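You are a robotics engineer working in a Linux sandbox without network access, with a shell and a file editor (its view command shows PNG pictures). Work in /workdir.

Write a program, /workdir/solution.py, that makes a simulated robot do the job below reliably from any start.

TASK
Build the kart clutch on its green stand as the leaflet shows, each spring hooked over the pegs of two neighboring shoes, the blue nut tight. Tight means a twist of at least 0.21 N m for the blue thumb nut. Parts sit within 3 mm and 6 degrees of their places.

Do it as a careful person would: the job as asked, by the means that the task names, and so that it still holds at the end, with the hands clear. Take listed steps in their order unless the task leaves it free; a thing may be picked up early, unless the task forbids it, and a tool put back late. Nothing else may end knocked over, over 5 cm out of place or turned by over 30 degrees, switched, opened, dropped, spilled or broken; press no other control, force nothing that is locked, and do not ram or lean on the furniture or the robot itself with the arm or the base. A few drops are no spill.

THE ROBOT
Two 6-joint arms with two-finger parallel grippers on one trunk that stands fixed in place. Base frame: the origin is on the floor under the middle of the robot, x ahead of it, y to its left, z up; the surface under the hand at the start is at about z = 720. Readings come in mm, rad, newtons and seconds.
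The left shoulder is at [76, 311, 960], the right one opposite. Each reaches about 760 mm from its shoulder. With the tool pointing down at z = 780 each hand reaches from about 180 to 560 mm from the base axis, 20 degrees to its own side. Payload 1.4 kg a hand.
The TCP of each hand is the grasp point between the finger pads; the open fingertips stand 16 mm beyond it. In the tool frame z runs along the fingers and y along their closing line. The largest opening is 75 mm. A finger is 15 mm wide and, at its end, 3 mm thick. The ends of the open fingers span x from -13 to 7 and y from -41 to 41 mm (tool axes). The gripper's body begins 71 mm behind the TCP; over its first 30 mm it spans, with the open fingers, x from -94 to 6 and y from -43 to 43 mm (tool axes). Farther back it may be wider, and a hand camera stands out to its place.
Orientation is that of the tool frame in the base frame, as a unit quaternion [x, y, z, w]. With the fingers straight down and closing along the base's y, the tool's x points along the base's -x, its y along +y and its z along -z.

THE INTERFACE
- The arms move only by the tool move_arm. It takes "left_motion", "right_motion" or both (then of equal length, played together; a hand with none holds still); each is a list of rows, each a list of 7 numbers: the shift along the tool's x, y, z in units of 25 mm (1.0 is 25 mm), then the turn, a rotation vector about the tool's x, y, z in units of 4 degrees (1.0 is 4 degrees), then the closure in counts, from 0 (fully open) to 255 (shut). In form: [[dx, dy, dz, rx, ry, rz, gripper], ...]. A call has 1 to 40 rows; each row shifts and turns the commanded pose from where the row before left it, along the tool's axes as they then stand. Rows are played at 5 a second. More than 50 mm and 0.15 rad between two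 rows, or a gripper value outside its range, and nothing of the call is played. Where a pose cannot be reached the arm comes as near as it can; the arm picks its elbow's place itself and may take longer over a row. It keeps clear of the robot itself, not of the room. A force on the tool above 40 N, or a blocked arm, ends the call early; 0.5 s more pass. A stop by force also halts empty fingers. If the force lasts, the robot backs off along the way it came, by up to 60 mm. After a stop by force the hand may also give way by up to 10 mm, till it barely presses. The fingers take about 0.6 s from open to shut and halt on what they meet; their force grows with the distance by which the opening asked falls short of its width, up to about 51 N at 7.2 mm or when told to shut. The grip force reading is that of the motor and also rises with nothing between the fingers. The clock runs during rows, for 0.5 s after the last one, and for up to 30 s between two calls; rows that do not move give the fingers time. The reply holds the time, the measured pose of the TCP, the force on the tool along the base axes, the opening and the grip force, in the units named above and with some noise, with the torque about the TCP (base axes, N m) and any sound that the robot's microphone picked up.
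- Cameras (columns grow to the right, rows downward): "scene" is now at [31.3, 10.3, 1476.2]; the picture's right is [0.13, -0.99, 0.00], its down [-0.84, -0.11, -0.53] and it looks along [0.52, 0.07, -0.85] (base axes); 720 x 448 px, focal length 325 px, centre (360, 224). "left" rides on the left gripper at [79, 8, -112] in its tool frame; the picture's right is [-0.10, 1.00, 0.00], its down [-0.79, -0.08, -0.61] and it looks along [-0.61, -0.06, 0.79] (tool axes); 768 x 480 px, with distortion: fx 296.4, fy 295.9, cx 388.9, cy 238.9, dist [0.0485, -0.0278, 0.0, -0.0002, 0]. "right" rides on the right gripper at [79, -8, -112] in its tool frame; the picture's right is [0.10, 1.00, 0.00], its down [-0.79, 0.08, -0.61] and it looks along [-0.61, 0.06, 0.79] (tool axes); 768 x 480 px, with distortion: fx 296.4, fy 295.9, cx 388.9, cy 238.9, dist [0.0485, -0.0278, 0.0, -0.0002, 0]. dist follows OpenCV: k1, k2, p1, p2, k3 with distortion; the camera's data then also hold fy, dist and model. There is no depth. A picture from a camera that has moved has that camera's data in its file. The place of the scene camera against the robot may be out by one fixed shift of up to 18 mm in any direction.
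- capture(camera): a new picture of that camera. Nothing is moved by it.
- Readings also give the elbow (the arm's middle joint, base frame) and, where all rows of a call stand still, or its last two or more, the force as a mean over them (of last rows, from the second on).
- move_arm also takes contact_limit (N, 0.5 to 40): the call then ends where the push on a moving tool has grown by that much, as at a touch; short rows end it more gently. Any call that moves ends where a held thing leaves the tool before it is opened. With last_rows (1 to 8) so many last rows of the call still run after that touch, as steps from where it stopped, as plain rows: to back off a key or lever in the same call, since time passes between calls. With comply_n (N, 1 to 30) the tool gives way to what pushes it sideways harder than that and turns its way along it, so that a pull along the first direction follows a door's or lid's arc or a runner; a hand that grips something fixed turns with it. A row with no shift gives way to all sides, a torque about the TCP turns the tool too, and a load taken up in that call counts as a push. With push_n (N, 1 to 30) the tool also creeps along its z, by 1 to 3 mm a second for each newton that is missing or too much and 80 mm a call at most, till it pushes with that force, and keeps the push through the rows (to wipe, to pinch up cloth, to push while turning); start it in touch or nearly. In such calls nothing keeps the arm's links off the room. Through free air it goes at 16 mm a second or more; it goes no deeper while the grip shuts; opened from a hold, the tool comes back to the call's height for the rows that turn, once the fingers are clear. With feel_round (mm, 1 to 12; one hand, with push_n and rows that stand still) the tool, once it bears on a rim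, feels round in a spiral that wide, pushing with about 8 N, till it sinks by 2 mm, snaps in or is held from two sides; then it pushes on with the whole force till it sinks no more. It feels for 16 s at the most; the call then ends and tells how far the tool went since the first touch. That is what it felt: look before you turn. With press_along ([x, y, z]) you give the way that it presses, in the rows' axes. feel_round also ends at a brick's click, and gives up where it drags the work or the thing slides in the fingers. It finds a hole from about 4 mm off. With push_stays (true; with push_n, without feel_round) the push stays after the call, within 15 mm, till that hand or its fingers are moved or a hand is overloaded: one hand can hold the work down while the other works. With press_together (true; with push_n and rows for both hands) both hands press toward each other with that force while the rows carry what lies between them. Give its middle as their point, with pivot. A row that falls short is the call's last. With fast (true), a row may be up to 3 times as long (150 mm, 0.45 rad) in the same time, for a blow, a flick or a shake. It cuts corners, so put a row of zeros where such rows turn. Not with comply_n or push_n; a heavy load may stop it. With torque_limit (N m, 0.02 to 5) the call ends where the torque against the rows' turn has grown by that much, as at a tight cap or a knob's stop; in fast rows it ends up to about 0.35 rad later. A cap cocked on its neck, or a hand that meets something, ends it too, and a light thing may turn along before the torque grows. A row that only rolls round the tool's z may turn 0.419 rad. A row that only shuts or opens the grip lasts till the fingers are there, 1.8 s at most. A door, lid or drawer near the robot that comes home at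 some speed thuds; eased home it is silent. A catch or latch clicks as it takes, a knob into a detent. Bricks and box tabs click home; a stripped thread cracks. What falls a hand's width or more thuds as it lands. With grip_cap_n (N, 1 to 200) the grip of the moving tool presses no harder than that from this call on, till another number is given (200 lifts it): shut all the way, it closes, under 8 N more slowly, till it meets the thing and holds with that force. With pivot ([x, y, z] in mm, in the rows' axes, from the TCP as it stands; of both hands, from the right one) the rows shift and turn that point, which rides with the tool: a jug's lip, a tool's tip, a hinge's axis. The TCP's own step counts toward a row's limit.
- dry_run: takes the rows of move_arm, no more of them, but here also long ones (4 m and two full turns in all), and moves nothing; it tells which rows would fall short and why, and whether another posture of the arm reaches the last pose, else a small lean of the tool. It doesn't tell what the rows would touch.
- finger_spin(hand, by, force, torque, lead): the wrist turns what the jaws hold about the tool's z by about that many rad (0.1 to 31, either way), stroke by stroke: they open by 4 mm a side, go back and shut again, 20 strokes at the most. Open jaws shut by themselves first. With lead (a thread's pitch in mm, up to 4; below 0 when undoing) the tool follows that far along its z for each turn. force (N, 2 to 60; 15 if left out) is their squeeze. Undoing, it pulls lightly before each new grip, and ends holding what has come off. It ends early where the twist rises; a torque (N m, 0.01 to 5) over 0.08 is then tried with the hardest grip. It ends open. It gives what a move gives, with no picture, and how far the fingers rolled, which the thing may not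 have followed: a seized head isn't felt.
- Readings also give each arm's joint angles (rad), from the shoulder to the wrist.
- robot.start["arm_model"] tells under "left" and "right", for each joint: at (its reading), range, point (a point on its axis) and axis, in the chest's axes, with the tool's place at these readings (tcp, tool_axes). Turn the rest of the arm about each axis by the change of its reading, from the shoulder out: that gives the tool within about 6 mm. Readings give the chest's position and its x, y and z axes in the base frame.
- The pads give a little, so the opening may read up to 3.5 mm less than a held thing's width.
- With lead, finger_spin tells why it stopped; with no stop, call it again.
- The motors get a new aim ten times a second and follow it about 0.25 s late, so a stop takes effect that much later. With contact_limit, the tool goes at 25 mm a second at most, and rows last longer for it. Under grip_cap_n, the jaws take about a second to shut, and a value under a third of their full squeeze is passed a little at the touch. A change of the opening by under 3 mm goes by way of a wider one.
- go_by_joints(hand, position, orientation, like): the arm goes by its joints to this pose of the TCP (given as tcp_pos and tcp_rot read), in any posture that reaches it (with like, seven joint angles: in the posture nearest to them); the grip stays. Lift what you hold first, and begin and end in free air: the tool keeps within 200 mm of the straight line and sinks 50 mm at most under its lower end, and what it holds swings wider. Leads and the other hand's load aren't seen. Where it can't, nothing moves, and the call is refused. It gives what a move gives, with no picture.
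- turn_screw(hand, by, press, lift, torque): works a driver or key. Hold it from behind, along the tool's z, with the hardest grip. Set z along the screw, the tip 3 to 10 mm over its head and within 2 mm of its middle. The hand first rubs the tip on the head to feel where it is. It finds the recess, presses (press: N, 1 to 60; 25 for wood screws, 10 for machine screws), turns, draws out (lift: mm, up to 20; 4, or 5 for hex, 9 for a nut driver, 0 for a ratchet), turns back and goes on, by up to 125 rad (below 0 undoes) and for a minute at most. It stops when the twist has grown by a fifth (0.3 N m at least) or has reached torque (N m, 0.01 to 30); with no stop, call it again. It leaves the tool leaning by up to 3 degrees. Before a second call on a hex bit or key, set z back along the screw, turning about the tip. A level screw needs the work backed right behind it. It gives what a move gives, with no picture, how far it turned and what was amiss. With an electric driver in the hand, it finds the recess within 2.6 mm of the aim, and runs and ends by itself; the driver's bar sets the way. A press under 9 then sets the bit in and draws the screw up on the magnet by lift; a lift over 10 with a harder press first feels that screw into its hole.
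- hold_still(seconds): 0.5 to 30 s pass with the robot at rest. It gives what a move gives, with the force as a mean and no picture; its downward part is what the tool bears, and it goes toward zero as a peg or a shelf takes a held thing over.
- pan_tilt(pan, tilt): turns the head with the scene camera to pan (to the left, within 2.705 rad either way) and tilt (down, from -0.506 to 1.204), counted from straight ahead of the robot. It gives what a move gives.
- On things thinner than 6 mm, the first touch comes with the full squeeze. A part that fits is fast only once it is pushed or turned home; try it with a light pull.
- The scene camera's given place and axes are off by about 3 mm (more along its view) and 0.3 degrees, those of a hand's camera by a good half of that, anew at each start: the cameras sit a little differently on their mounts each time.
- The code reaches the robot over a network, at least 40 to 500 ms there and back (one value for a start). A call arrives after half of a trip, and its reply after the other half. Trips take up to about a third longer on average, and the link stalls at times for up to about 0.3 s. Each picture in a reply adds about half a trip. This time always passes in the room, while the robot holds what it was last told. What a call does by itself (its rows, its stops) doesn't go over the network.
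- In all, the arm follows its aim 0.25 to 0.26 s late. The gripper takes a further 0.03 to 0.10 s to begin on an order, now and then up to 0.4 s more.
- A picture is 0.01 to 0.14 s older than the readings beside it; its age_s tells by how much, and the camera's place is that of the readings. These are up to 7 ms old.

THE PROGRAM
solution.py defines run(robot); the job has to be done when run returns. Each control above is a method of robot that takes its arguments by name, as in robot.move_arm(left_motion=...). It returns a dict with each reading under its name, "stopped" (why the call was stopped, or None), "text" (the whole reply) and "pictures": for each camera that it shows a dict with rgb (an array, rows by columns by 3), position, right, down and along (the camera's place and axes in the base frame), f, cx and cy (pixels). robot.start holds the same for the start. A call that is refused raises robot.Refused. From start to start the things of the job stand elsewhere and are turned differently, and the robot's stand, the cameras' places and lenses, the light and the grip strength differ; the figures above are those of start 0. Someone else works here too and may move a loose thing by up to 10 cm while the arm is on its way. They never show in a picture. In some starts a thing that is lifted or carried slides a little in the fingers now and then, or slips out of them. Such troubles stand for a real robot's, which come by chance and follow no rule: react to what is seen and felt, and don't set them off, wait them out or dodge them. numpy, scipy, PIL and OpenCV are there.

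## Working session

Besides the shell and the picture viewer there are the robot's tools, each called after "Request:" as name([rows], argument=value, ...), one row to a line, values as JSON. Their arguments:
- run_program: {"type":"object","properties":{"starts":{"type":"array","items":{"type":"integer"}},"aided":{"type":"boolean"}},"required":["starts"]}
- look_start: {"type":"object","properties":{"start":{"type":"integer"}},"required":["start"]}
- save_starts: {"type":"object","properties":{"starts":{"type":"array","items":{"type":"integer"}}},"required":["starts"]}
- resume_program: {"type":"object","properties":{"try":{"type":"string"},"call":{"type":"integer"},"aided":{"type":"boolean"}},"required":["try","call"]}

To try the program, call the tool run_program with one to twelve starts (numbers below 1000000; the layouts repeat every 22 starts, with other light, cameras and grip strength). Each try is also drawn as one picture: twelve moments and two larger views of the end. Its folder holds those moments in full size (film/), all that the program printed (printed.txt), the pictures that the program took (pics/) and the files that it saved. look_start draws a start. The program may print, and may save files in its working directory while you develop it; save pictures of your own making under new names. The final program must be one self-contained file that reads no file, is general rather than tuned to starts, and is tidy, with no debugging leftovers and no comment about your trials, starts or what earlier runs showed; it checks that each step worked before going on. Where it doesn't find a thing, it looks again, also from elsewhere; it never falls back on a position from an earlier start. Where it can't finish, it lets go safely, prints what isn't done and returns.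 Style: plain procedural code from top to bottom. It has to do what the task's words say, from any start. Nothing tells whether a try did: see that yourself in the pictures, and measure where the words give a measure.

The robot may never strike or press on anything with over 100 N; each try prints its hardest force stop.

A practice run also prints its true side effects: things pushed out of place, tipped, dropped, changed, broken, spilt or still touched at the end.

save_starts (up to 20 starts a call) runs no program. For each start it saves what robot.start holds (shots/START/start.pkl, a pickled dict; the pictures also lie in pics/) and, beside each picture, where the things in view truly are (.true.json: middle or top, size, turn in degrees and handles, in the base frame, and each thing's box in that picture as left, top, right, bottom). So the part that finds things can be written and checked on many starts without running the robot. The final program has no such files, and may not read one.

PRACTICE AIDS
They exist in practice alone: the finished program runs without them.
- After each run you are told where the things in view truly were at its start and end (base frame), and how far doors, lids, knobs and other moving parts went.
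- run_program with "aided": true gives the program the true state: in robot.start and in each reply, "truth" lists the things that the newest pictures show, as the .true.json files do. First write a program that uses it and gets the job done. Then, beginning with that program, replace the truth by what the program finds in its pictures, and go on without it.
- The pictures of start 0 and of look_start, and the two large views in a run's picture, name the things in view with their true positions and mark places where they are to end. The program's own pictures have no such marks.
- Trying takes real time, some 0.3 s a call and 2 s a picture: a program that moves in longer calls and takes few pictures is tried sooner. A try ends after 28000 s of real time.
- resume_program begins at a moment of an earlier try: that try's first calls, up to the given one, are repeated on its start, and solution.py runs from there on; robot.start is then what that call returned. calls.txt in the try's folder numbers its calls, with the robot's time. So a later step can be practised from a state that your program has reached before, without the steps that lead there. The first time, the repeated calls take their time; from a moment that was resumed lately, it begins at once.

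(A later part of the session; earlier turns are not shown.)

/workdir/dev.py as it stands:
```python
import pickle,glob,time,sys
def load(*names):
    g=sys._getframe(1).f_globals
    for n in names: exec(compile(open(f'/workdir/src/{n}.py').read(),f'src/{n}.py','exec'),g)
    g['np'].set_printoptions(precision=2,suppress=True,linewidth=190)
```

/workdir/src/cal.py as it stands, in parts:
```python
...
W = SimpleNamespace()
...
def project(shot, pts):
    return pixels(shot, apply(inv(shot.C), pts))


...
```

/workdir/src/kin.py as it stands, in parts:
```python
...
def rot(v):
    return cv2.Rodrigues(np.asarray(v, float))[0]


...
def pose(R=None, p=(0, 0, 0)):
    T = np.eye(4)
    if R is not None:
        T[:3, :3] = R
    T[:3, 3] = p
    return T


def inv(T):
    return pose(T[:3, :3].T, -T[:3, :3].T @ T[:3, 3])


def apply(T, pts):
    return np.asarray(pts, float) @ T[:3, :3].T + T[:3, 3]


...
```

View /workdir/v/a.png

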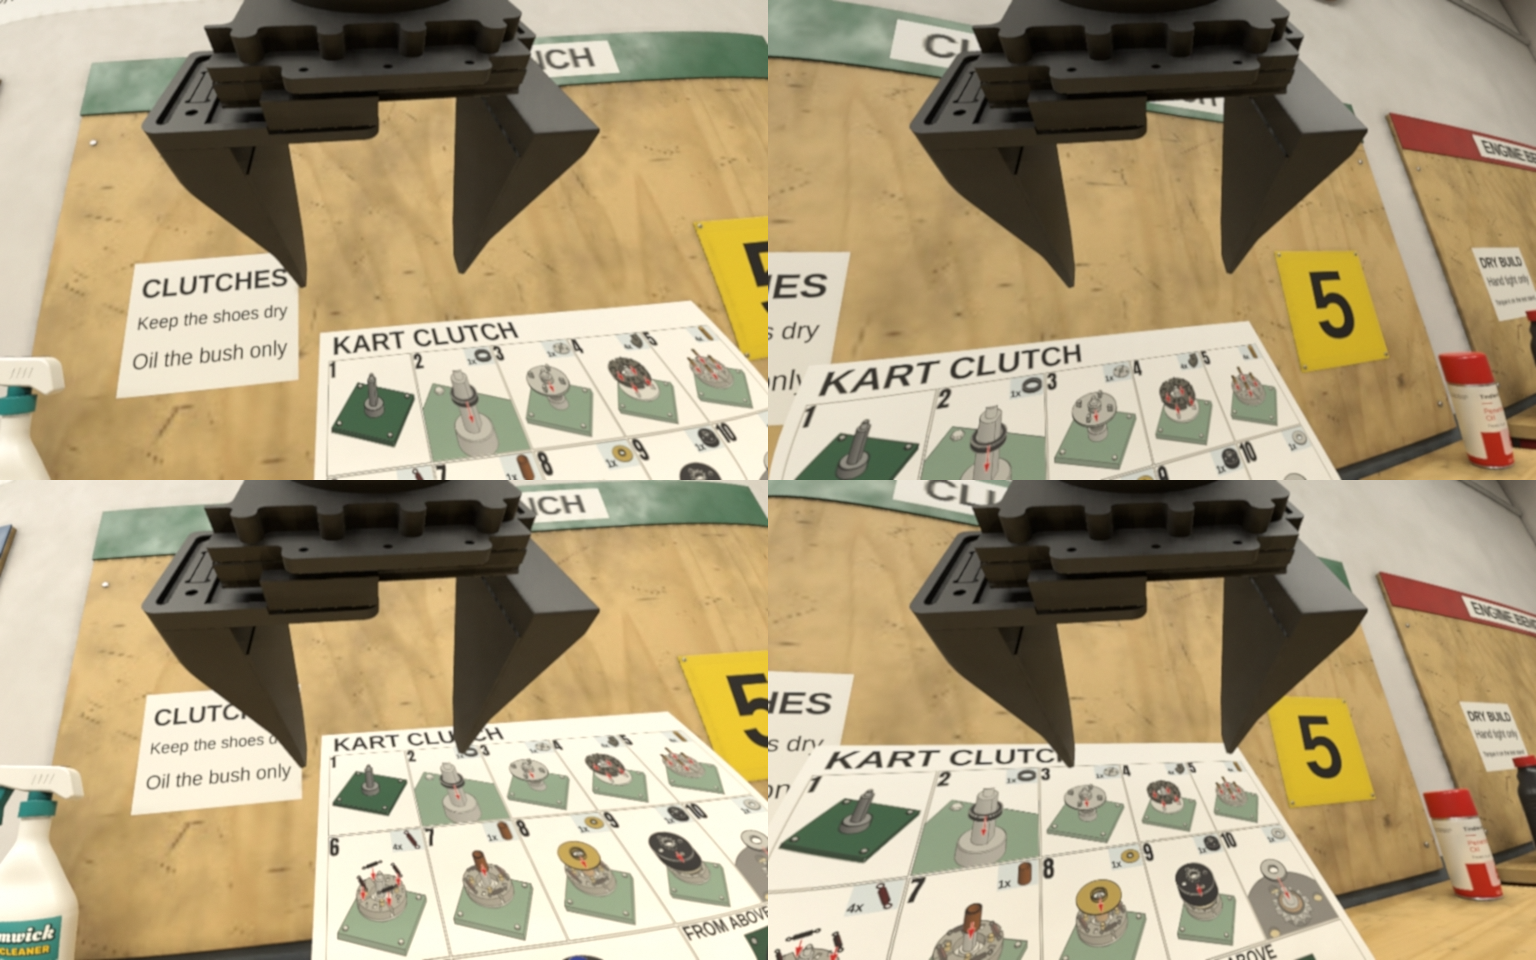

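View /workdir/v/b.png

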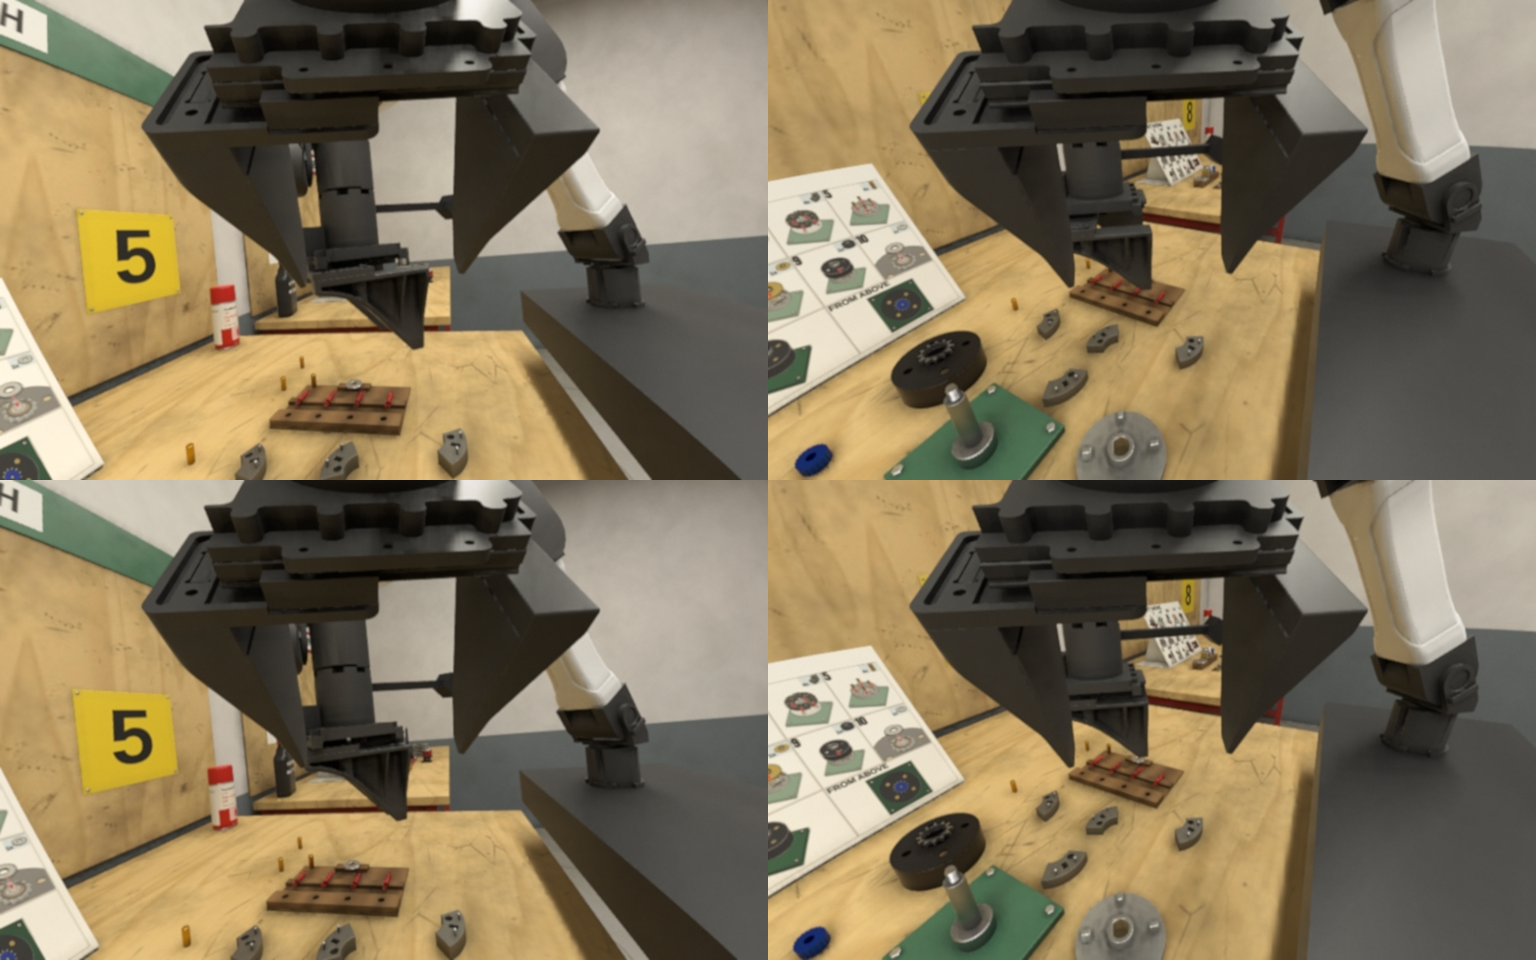

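```bash
cd /workdir; cat > meas.py <<'E'
from dev import *
load('kin','cal')
S,out,W.model,W.mount,W.model_cov,press=pickle.load(open('runs/007_start2/log4.pkl','rb'))
def rect(s,T,x0,x1,y0,y1,sc,grid=10,gain=1):
    xs,ys=np.meshgrid(np.arange(x0,x1,1/sc),np.arange(y0,y1,1/sc))
    im=cv2.remap(s.rgb,project(s,apply(T,np.stack([xs,ys,0*xs],-1))).astype(np.float32),None,cv2.INTER_CUBIC)
    im=(255*(im/255.)**(1/gain)).astype(np.uint8)
    for x in range(int(np.ceil(x0/grid)*grid),int(x1),grid):
        for y in range(int(np.ceil(y0/grid)*grid),int(y1),grid):
            cv2.drawMarker(im,(int((x-x0)*sc),int((y-y0)*sc)),(0,255,255) if x and y else (255,0,0),cv2.MARKER_CROSS,5)
    return im
if __name__=='__main__':
    t=[]
    for i,y in ((36,10),(36,-5),(37,10)):
        s=out[i][1];side=np.sign((inv(s.other)@s.C)[1,3])
        T=s.other@pose(np.array([[1,0,0],[0,0,1],[0,-1,0.]]).T,[0,y*side,0])
        t.append(rect(s,T,-110,110,-150,30,2.4,10,1.8))
    cv2.imwrite('v/a.png',np.hstack(t)[...,::-1])
E
python3 meas.py
```

```text
(no output)
```

View /workdir/v/a.png

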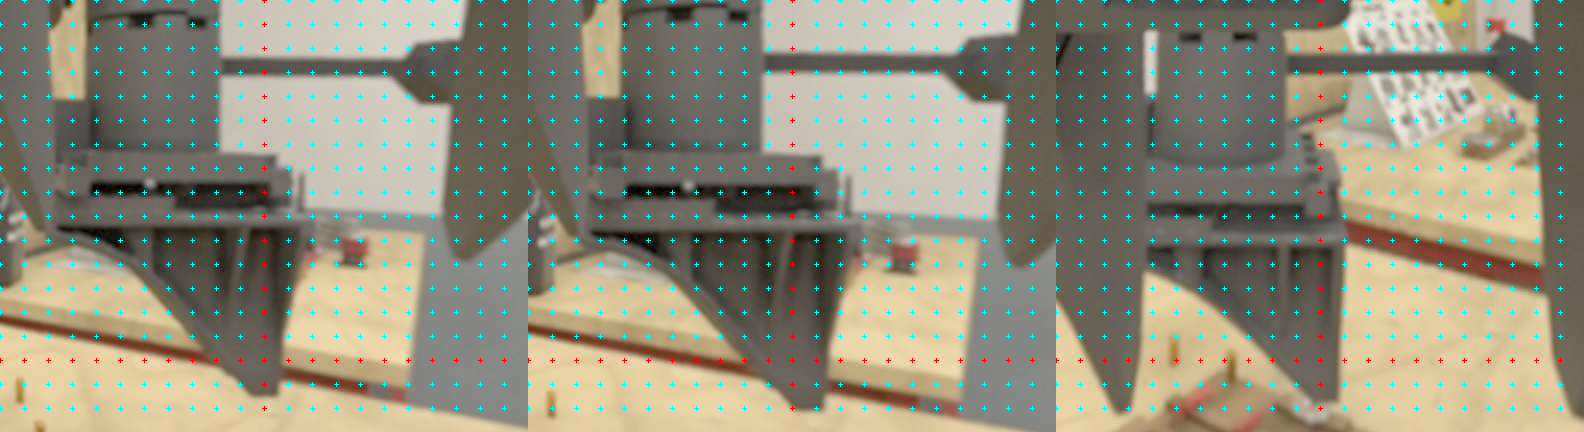

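```bash
cd /workdir; cat > t11.py <<'E'
from meas import *
def top(i,c,z,r,sc,yaw=0,grid=5,gain=1.3): return rect(out[i][1],pose(rot([0,0,math.radians(yaw)])@np.diag([1,-1,-1.]),[*c,z]),-r,r,-r,r,sc,grid,gain)
t=[top(i,[311,-139],736,38,5,170) for i in (23,24,25,26)]
u=[top(i,[408,-232],735,38,5,-89) for i in (27,28,29,30)]
cv2.imwrite('v/a.png',np.vstack([np.hstack(t),np.hstack(u)])[...,::-1])
t=[top(i,[322,27],738,50,3.8,35) for i in (9,10,11,12)]
u=[top(i,[464,105],815,25,7.6,0) for i in (13,14,15)]+[top(0,[353,403],728,25,7.6)]
cv2.imwrite('v/b.png',np.vstack([np.hstack(t),np.hstack(u)])[...,::-1])
E
python3 t11.py
```

```text
(no output)
```

View /workdir/v/a.png

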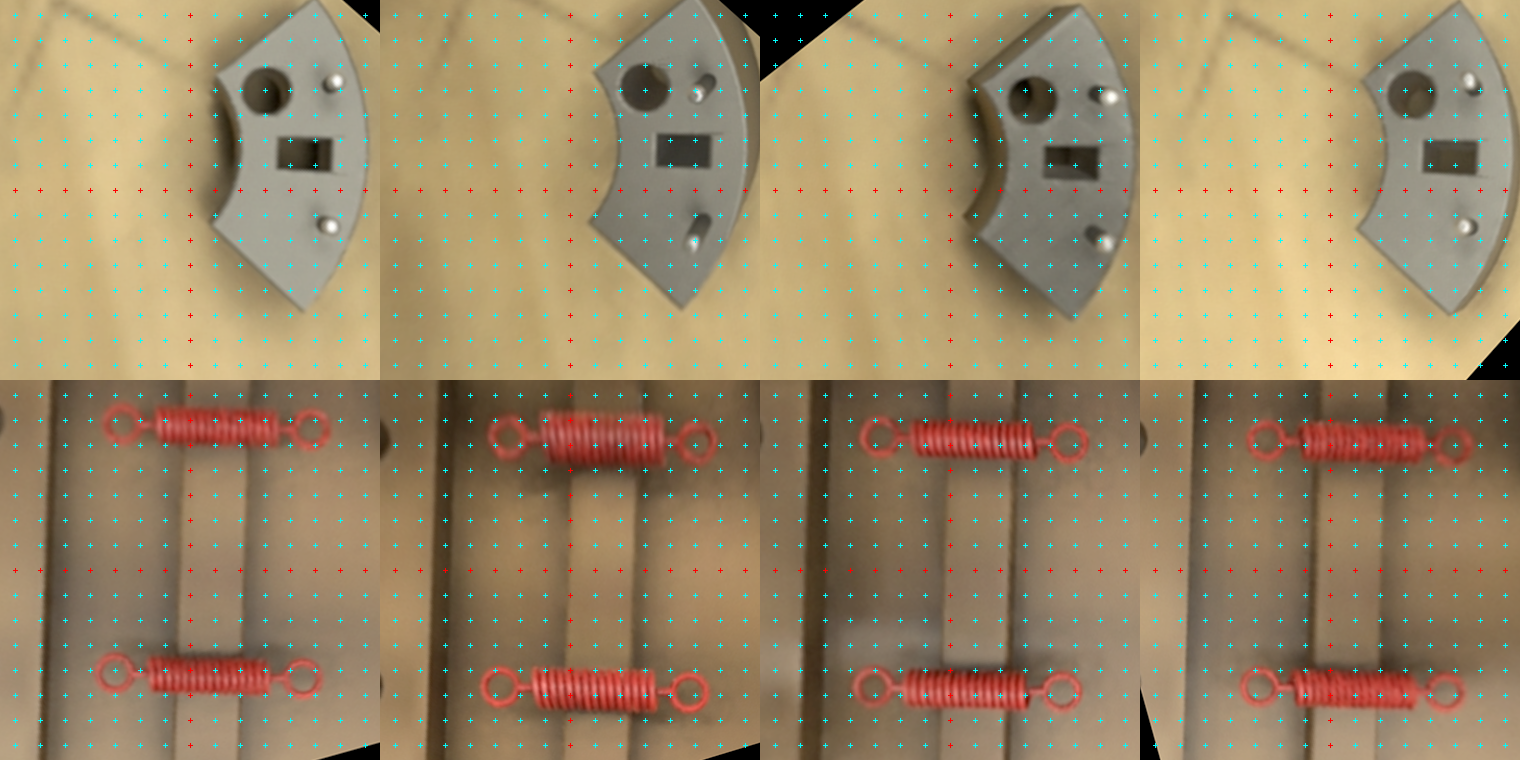

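View /workdir/v/b.png

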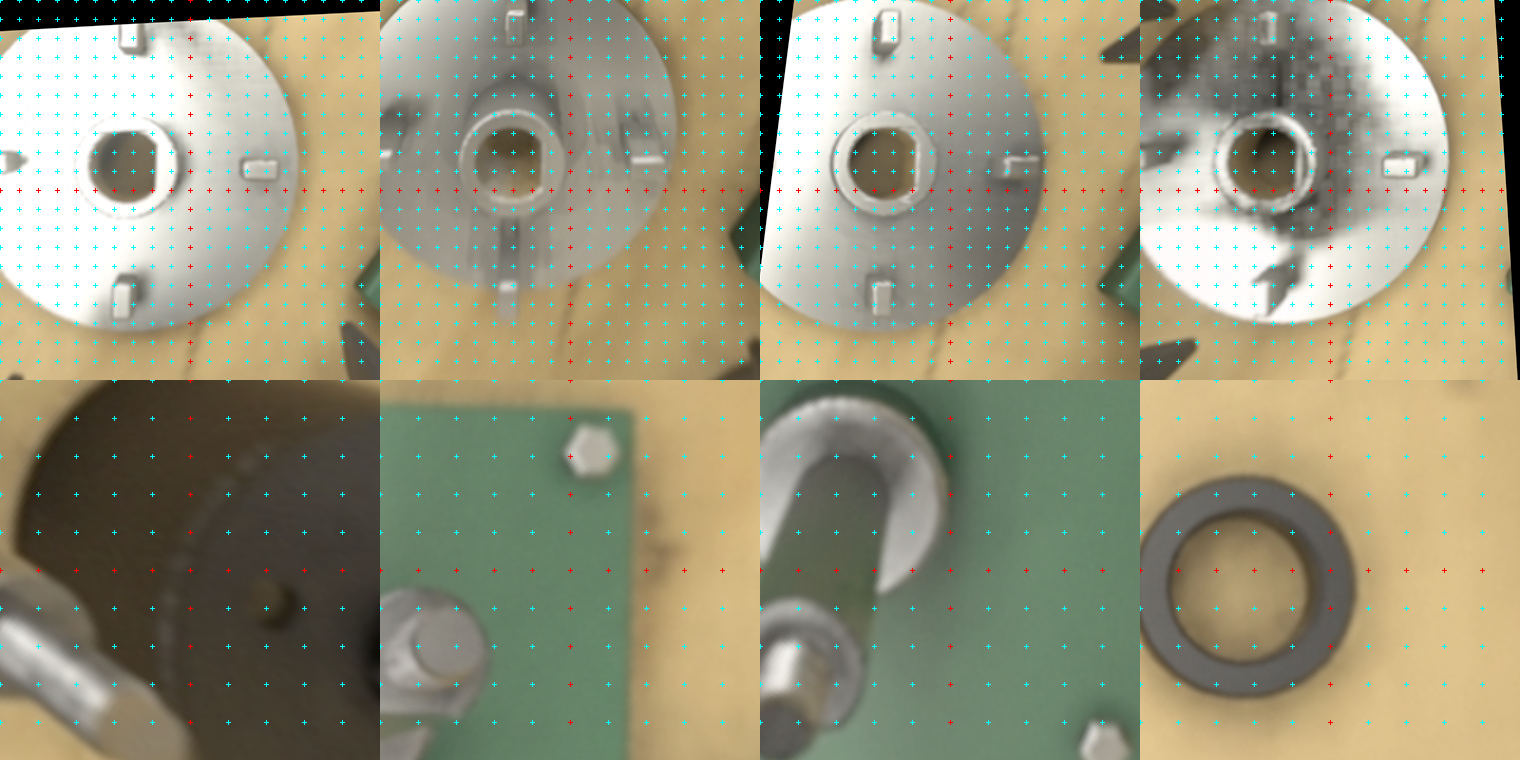

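```bash
cd /workdir && ls && wc -l src/* && cat src/kin.py
```

```text
__pycache__
ba0.py
ba1.py
ba2.py
ba3.py
ba4.py
crop.py
dev.py
g
kin0.py
meas.py
mk.sh
pics
runs
shots
solution.py
src
start0
t1.py
t10.py
t11.py
t2.py
t3.py
t4.py
t5.py
t6.py
t7.py
t8.py
t9.py
v
  204 src/cal.py
  116 src/kin.py
  162 src/mot.py
   40 src/x1.py
   32 src/x2.py
   45 src/x3.py
   57 src/x4.py
   33 src/x_common.py
  689 total
import itertools
import math
from types import SimpleNamespace

import numpy as np
import cv2
from scipy.spatial.distance import cdist
from scipy.spatial.transform import Rotation

SIDE = {"left": 1.0, "right": -1.0}
LIMITS = np.array([[-2.583, 3.019], [-1.535, 2.059], [0.035, 3.054], [-1.535, 1.535], [0.035, 3.106], [-2.059, 2.059]])
UP = np.array([0.0, 0.0, 1.0])


def unit(v):
    v = np.asarray(v, float)
    return v / np.linalg.norm(v)


def rot(v):
    return cv2.Rodrigues(np.asarray(v, float))[0]


def rotvec(R):
    return Rotation.from_matrix(R).as_rotvec()


def pose(R=None, p=(0, 0, 0)):
    T = np.eye(4)
    if R is not None:
        T[:3, :3] = R
    T[:3, 3] = p
    return T


def inv(T):
    return pose(T[:3, :3].T, -T[:3, :3].T @ T[:3, 3])


def apply(T, pts):
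    return np.asarray(pts, float) @ T[:3, :3].T + T[:3, 3]


def wrap(a):
    return (a + math.pi) % (2 * math.pi) - math.pi


def geometry(hand):
    s = SIDE[hand]
    points = np.array([[60, 300 * s, 960], [80, 300 * s, 960], [80, 300 * s, 1224], [20, 300 * s, 1469], [20, 300 * s, 1543], [20, 300 * s, 1543]], float)
    axes = np.array([[0, 0, -s], [0, 1, 0], [0, 1, 0], [0, 1, 0], [-s, 0, 0], [0, 1, 0]], float)
    tool = pose(np.array([[1, 0, 0], [0, 0, s], [0, -s, 0]], float).T, [64, 133.7 * s, 1543])
    return points, axes, tool


def chain(hand, q):
    points, axes, tool = geometry(hand)
    T = np.eye(4)
    P, A = [], []
    for p, a, angle in zip(points, axes, q):
        P.append(apply(T, p))
        A.append(T[:3, :3] @ a)
        R = rot(a * angle)
        T = T @ pose(R, p - R @ p)
    return T @ tool, np.array(P), np.array(A)


def fk(hand, q):
    return chain(hand, q)[0]


def ik(hand, T):
    """Joint angles (elbow up) for a tool pose, or None."""
    s = SIDE[hand]
    w = T[:3, 3] - 44 * T[:3, 0] - 166.3 * T[:3, 2] - [60, 300 * s, 960]
    az = math.atan2(w[1], w[0])
    R = rot([0, 0, -az]) @ T[:3, :3]
    z = R[:, 2]
    q5 = math.acos(np.clip(-s * z[1], -1, 1))
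    pitch = math.atan2(z[0], z[2]) % (2 * math.pi)
    r = math.hypot(w[0], w[1]) - 20 - 74 * math.sin(pitch)
    h = w[2] - 74 * math.cos(pitch)
    fore, bend = math.hypot(60, 245), math.atan2(60, 245)
    c = (r * r + h * h - 264 ** 2 - fore ** 2) / (2 * 264 * fore)
    if abs(c) > 1:
        return None
    e = math.acos(c)
    q2 = math.atan2(r, h) - math.atan2(fore * math.sin(e), 264 + fore * math.cos(e))
    q3 = e + bend
    x = rot([s * q5, 0, 0]) @ rot([0, -pitch, 0]) @ R[:, 0]
    return np.array([-s * az, q2, q3, wrap(pitch - q2 - q3), q5, math.atan2(-x[2], x[0])])


def margin(q):
    if q is None:
        return -1.0
    return min(np.min(q - LIMITS[:, 0]), np.min(LIMITS[:, 1] - q), q[2] - 0.45)


def tool_axes(azimuth, tilt=0.0, roll=0.0):
    """Fingers down, leaning by tilt toward azimuth, camera at the back, then rolled about the fingers."""
    return rot([0, 0, azimuth]) @ rot([0, -tilt, 0]) @ np.diag([-1.0, 1.0, -1.0]) @ rot([0, 0, roll])


def joints(reply, hand):
    return np.delete(np.array(reply[hand + "_joint angles"], float), 2)


def read_pose(reply, hand):
    return pose(Rotation.from_quat(reply[hand + "_tcp_rot"]).as_matrix(), reply[hand + "_tcp_pos"])


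def camera_pose(pic):
    R = np.array([pic["right"], pic["down"], pic["along"]], float).T
    u, _, vt = np.linalg.svd(R)
    return pose(u @ vt, pic["position"])
```

```bash
cd /workdir && cat src/cal.py
```

```text
TABLE = 720.0
W = SimpleNamespace()

# Per arm: joint offsets, arm mount (shift, tilt), camera mount, sag under load, backlash, wrist play.
MODEL_MEAN = np.r_[np.zeros(6), 0, 0, 0, 0, -0.01, np.zeros(6), 9e-4, 4e-4, 3e-3, 3e-3, 2.3e-3, 9e-4, 5e-4, 9e-4, 1.2e-3, 1.3e-3, 3e-3, 2e-3, 2e-3]
MODEL_SIGMA = np.r_[.04, .03, .03, .04, .05, .08, 3, 3, 3, .008, .015, 1.5, 1.5, 1.5, .004, .004, .004, 4e-4, 6e-4, 2e-3, 3e-3, np.full(6, 6e-4), np.full(3, 1.2e-3)]
NM = len(MODEL_MEAN)
JOINT_SCATTER = np.array([1.4, 0.8, 0.8, 1.2, 1.5, 1.5]) * 1e-3


def skew(v):
    v = np.asarray(v, float)
    out = np.zeros(v.shape[:-1] + (3, 3))
    out[..., 2, 1], out[..., 0, 2], out[..., 1, 0] = v[..., 0], v[..., 1], v[..., 2]
    return out - np.swapaxes(out, -1, -2)


def gravity_torque(hand, q):
    T, P, A = chain(hand, q)
    masses = [(1, (P[1] + P[2]) / 2, 1.4), (2, (P[2] + P[3]) / 2, 1.0), (3, (P[3] + P[4]) / 2, 0.5), (5, T[:3, 3] - 110 * T[:3, 2] - 40 * T[:3, 0], 1.0)]
    torque = np.zeros(6)
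    for last, c, m in masses:
        arm = c - P[:last + 1]
        torque[:last + 1] += 9.81e-3 * m * (arm[:, 0] * A[:last + 1, 1] - arm[:, 1] * A[:last + 1, 0])
    return torque


def joint_terms(hand, q, slack):
    """How the model's parameters add to the motor angles."""
    g = gravity_torque(hand, q)
    B = np.zeros((6, NM))
    B[:, :6] = np.eye(6)
    B[1:5, 17:21] = np.diag(g[1:5])
    B[:, 21:27] = -np.diag(slack)
    B[3:, 27:] = np.diag(np.tanh(g[3:] / 0.15))
    return B


def arm_mount(hand):
    m = W.model[hand]
    root = np.array([60, 300 * SIDE[hand], 960])
    R = rot([m[9], m[10], 0])
    return pose(R, root + m[6:9] - R @ root)


def camera_mount(hand):
    m = W.model[hand]
    return W.mount[hand] @ pose(rot(m[14:17]), m[11:14])


def true_tool(hand, q, slack=np.zeros(6)):
    return arm_mount(hand) @ fk(hand, q + joint_terms(hand, q, slack) @ W.model[hand])


def motor_angles(hand, T):
    link = ik(hand, inv(arm_mount(hand)) @ T)
    return None if link is None else link - joint_terms(hand, link - W.model[hand][:6], np.zeros(6)) @ W.model[hand]


def model_camera(shot):
    """The camera's pose by the arm model, with its derivatives by the parameters and by the joints."""
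    hand = shot.hand
    B = joint_terms(hand, shot.q, shot.slack)
    T, P, A = chain(hand, shot.q + B @ W.model[hand] + shot.scatter)
    M = arm_mount(hand)
    C = M @ T @ camera_mount(hand)
    P, A = apply(M, P), A @ M[:3, :3].T
    J = np.vstack([np.cross(A, C[:3, 3] - P).T, A.T])
    D = J @ B
    D[:3, 6:9] = np.eye(3)
    D[:3, 9:11] = -skew(C[:3, 3] - P[0])[:, :2]
    D[3:5, 9:11] = np.eye(2)
    D[:3, 11:14] = D[3:, 14:17] = C[:3, :3]
    return C, D, J


def lens(pic):
    return np.array([[pic["f"], 0, pic["cx"]], [0, pic.get("fy", pic["f"]), pic["cy"]], [0, 0, 1.0]]), np.array(pic.get("dist", np.zeros(5)), float)


def pixels(shot, x):
    """Pixels of points given in the camera's frame."""
    u = x[..., :2] / np.maximum(x[..., 2:], 1e-3)
    r2 = np.minimum((u ** 2).sum(-1, keepdims=True), 2.6)
    u = u * (1 + shot.dist[0] * r2 + shot.dist[1] * r2 ** 2)
    return u * shot.K[[0, 1], [0, 1]] + shot.K[:2, 2]


def project(shot, pts):
    return pixels(shot, apply(inv(shot.C), pts))


def rays(shot, uv):
    d = (np.asarray(uv, float) - shot.K[:2, 2]) / shot.K[[0, 1], [0, 1]]
    u = d
    for _ in range(5):
        r2 = np.minimum((u ** 2).sum(-1, keepdims=True), 2.6)
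        u = d / (1 + shot.dist[0] * r2 + shot.dist[1] * r2 ** 2)
    return np.concatenate([u, np.ones_like(u[..., :1])], -1)


def on_plane(C, d, z):
    w = d @ C[:3, :3].T
    return C[:3, 3] + w * (z - C[2, 3]) / np.minimum(w[..., 2:], -1e-6)


def sample(image, uv):
    flat = uv.reshape(-1, 2).astype(np.float32)
    n = len(flat)
    grid = np.resize(flat, (-(-n // 1000) * 1000, 2)).reshape(-1, 1000, 2)
    out = cv2.remap(image, grid, None, cv2.INTER_LINEAR, borderMode=cv2.BORDER_REPLICATE)
    return out.reshape((-1,) + image.shape[2:])[:n].reshape(uv.shape[:-1] + image.shape[2:])


def grain_features(shot):
    """SIFT features of the bench's grain, found in a top-down copy of the picture."""
    xs, ys = np.meshgrid(np.arange(190.0, 720), np.arange(-600.0, 660))
    x = apply(inv(shot.C), np.stack([xs, ys, np.full(xs.shape, TABLE)], -1))
    uv = pixels(shot, x)
    ok = (np.linalg.norm(x[..., :2], axis=-1) < 1.55 * x[..., 2]) & (np.linalg.norm(x, axis=-1) < 540)
    ok &= (uv > 3).all(-1) & (uv < [764, 476]).all(-1) & ~((uv[..., 1] > 182) & (abs(uv[..., 0] - 389) < 255))
    if ok.sum() < 5000:
        return None
    left, top, w, h = cv2.boundingRect(ok.astype(np.uint8))
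    uv, ok = uv[top:top + h, left:left + w], ok[top:top + h, left:left + w]
    rgb = np.log(sample(shot.rgb.astype(np.float32), uv) + 5)
    soft = cv2.GaussianBlur(rgb, (0, 0), 1.5)
    wood = abs(soft[..., 0] - soft[..., 2] - np.median((soft[..., 0] - soft[..., 2])[ok])) < 0.17
    wood &= soft[..., 1] > np.median(soft[..., 1][ok]) - 0.45
    mask = cv2.erode((ok & wood).astype(np.uint8), np.ones((9, 9), np.uint8))
    grey = rgb.mean(-1)
    detail = cv2.GaussianBlur(grey, (0, 0), 0.8) - cv2.GaussianBlur(grey, (0, 0), 5)
    points, codes = cv2.SIFT_create(1500, contrastThreshold=0.015).detectAndCompute(np.clip(detail * 1000 + 128, 0, 255).astype(np.uint8), mask)
    if len(points) < 20:
        return None
    xy = np.array([k.pt for k in points]) + [190 + left, -600 + top]
    return xy, codes, rays(shot, project(shot, np.c_[xy, np.full(len(xy), TABLE)]))


def grain_matches(shots):
    features = [grain_features(s) for s in shots]
    matches = []
    for i, j in itertools.combinations(range(len(shots)), 2):
        if features[i] is None or features[j] is None:
            continue
        (xa, ca, ra), (xb, cb, rb) = features[i], features[j]
        gap = (ca ** 2).sum(1)[:, None] + (cb ** 2).sum(1) - 2 * ca @ cb.T
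        gap[cdist(xa, xb) > 80] = 1e9
        best = gap.argmin(1)
        two = np.partition(gap, 1, axis=1)
        a = np.flatnonzero((two[:, 0] < 0.6 * two[:, 1]) & (two[:, 1] < 1e8))
        if len(a) < 14:
            continue
        H, inliers = cv2.findHomography(xa[a], xb[best[a]], cv2.RANSAC, 1.2)
        if H is not None and inliers.sum() >= 14:
            a = a[inliers.ravel() > 0]
            matches.append((i, j, ra[a], rb[best[a]]))
    return matches


def table_points(C, d):
    """Where rays meet the bench, how that changes with the camera's pose, and a pixel's size there."""
    X = on_plane(C, d, TABLE)
    w = X - C[:3, 3]
    slide = np.eye(3)[:2] - (w[:, :2] / w[:, 2:])[:, :, None] * UP
    return X[:, :2], np.concatenate([slide, -slide @ skew(w)], 2), (w ** 2).sum(1) / (C[2, 3] - TABLE) / 296


def calibrate(shots):
    """Fits both arm models so that all pictures agree on the bench's grain. Tells how many pictures took part."""
    matches = grain_matches(shots)
    n = len(shots)
    mean = np.r_[MODEL_MEAN, MODEL_MEAN, np.zeros(6 * n)]
    weight = np.r_[MODEL_SIGMA, MODEL_SIGMA, np.tile(JOINT_SCATTER, n)] ** -2.0
    x = np.r_[W.model["left"], W.model["right"], np.zeros(6 * n)]
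    for step in range(22):
        A = np.zeros((6 * n, len(x)))
        for i, s in enumerate(shots):
            s.C, D, J = model_camera(s)
            first = 0 if s.hand == "left" else NM
            A[6 * i:6 * i + 6, first:first + NM] = D
            A[6 * i:6 * i + 6, 2 * NM + 6 * i:2 * NM + 6 * i + 6] = J
        H, g = np.zeros((6 * n, 6 * n)), np.zeros(6 * n)
        agree = np.zeros(n)
        for i, j, a, b in matches:
            Xa, Ja, sa = table_points(shots[i].C, a)
            Xb, Jb, sb = table_points(shots[j].C, b)
            size = np.hypot(sa, sb) / 1.4
            r = (Xa - Xb) / size[:, None]
            miss = np.linalg.norm(r, axis=1)
            w = min(1, 40 / len(a)) / 0.4 ** 2 / (1 + (miss / max(0.6, 30 * 0.65 ** step)) ** 2) ** 2
            J = np.concatenate([Ja, -Jb], 2) / size[:, None, None]
            at = np.r_[6 * i:6 * i + 6, 6 * j:6 * j + 6]
            H[np.ix_(at, at)] += np.einsum("n,nak,nal->kl", w, J, J)
            g[at] += np.einsum("n,nak,na->k", w, J, r)
            agree[[i, j]] += (miss < 0.8).sum()
        info = A.T @ H @ A + np.diag(weight)
        x = x - np.linalg.solve(info, A.T @ g + weight * (x - mean))
        W.model = {"left": x[:NM], "right": x[NM:2 * NM]}
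        for i, s in enumerate(shots):
            s.scatter = x[2 * NM + 6 * i:2 * NM + 6 * i + 6]
    cov = np.linalg.inv(info)
    W.model_cov = {"left": cov[:NM, :NM], "right": cov[NM:2 * NM, NM:2 * NM]}
    return {hand: sum(s.hand == hand and a > 25 for s, a in zip(shots, agree)) for hand in SIDE}
```

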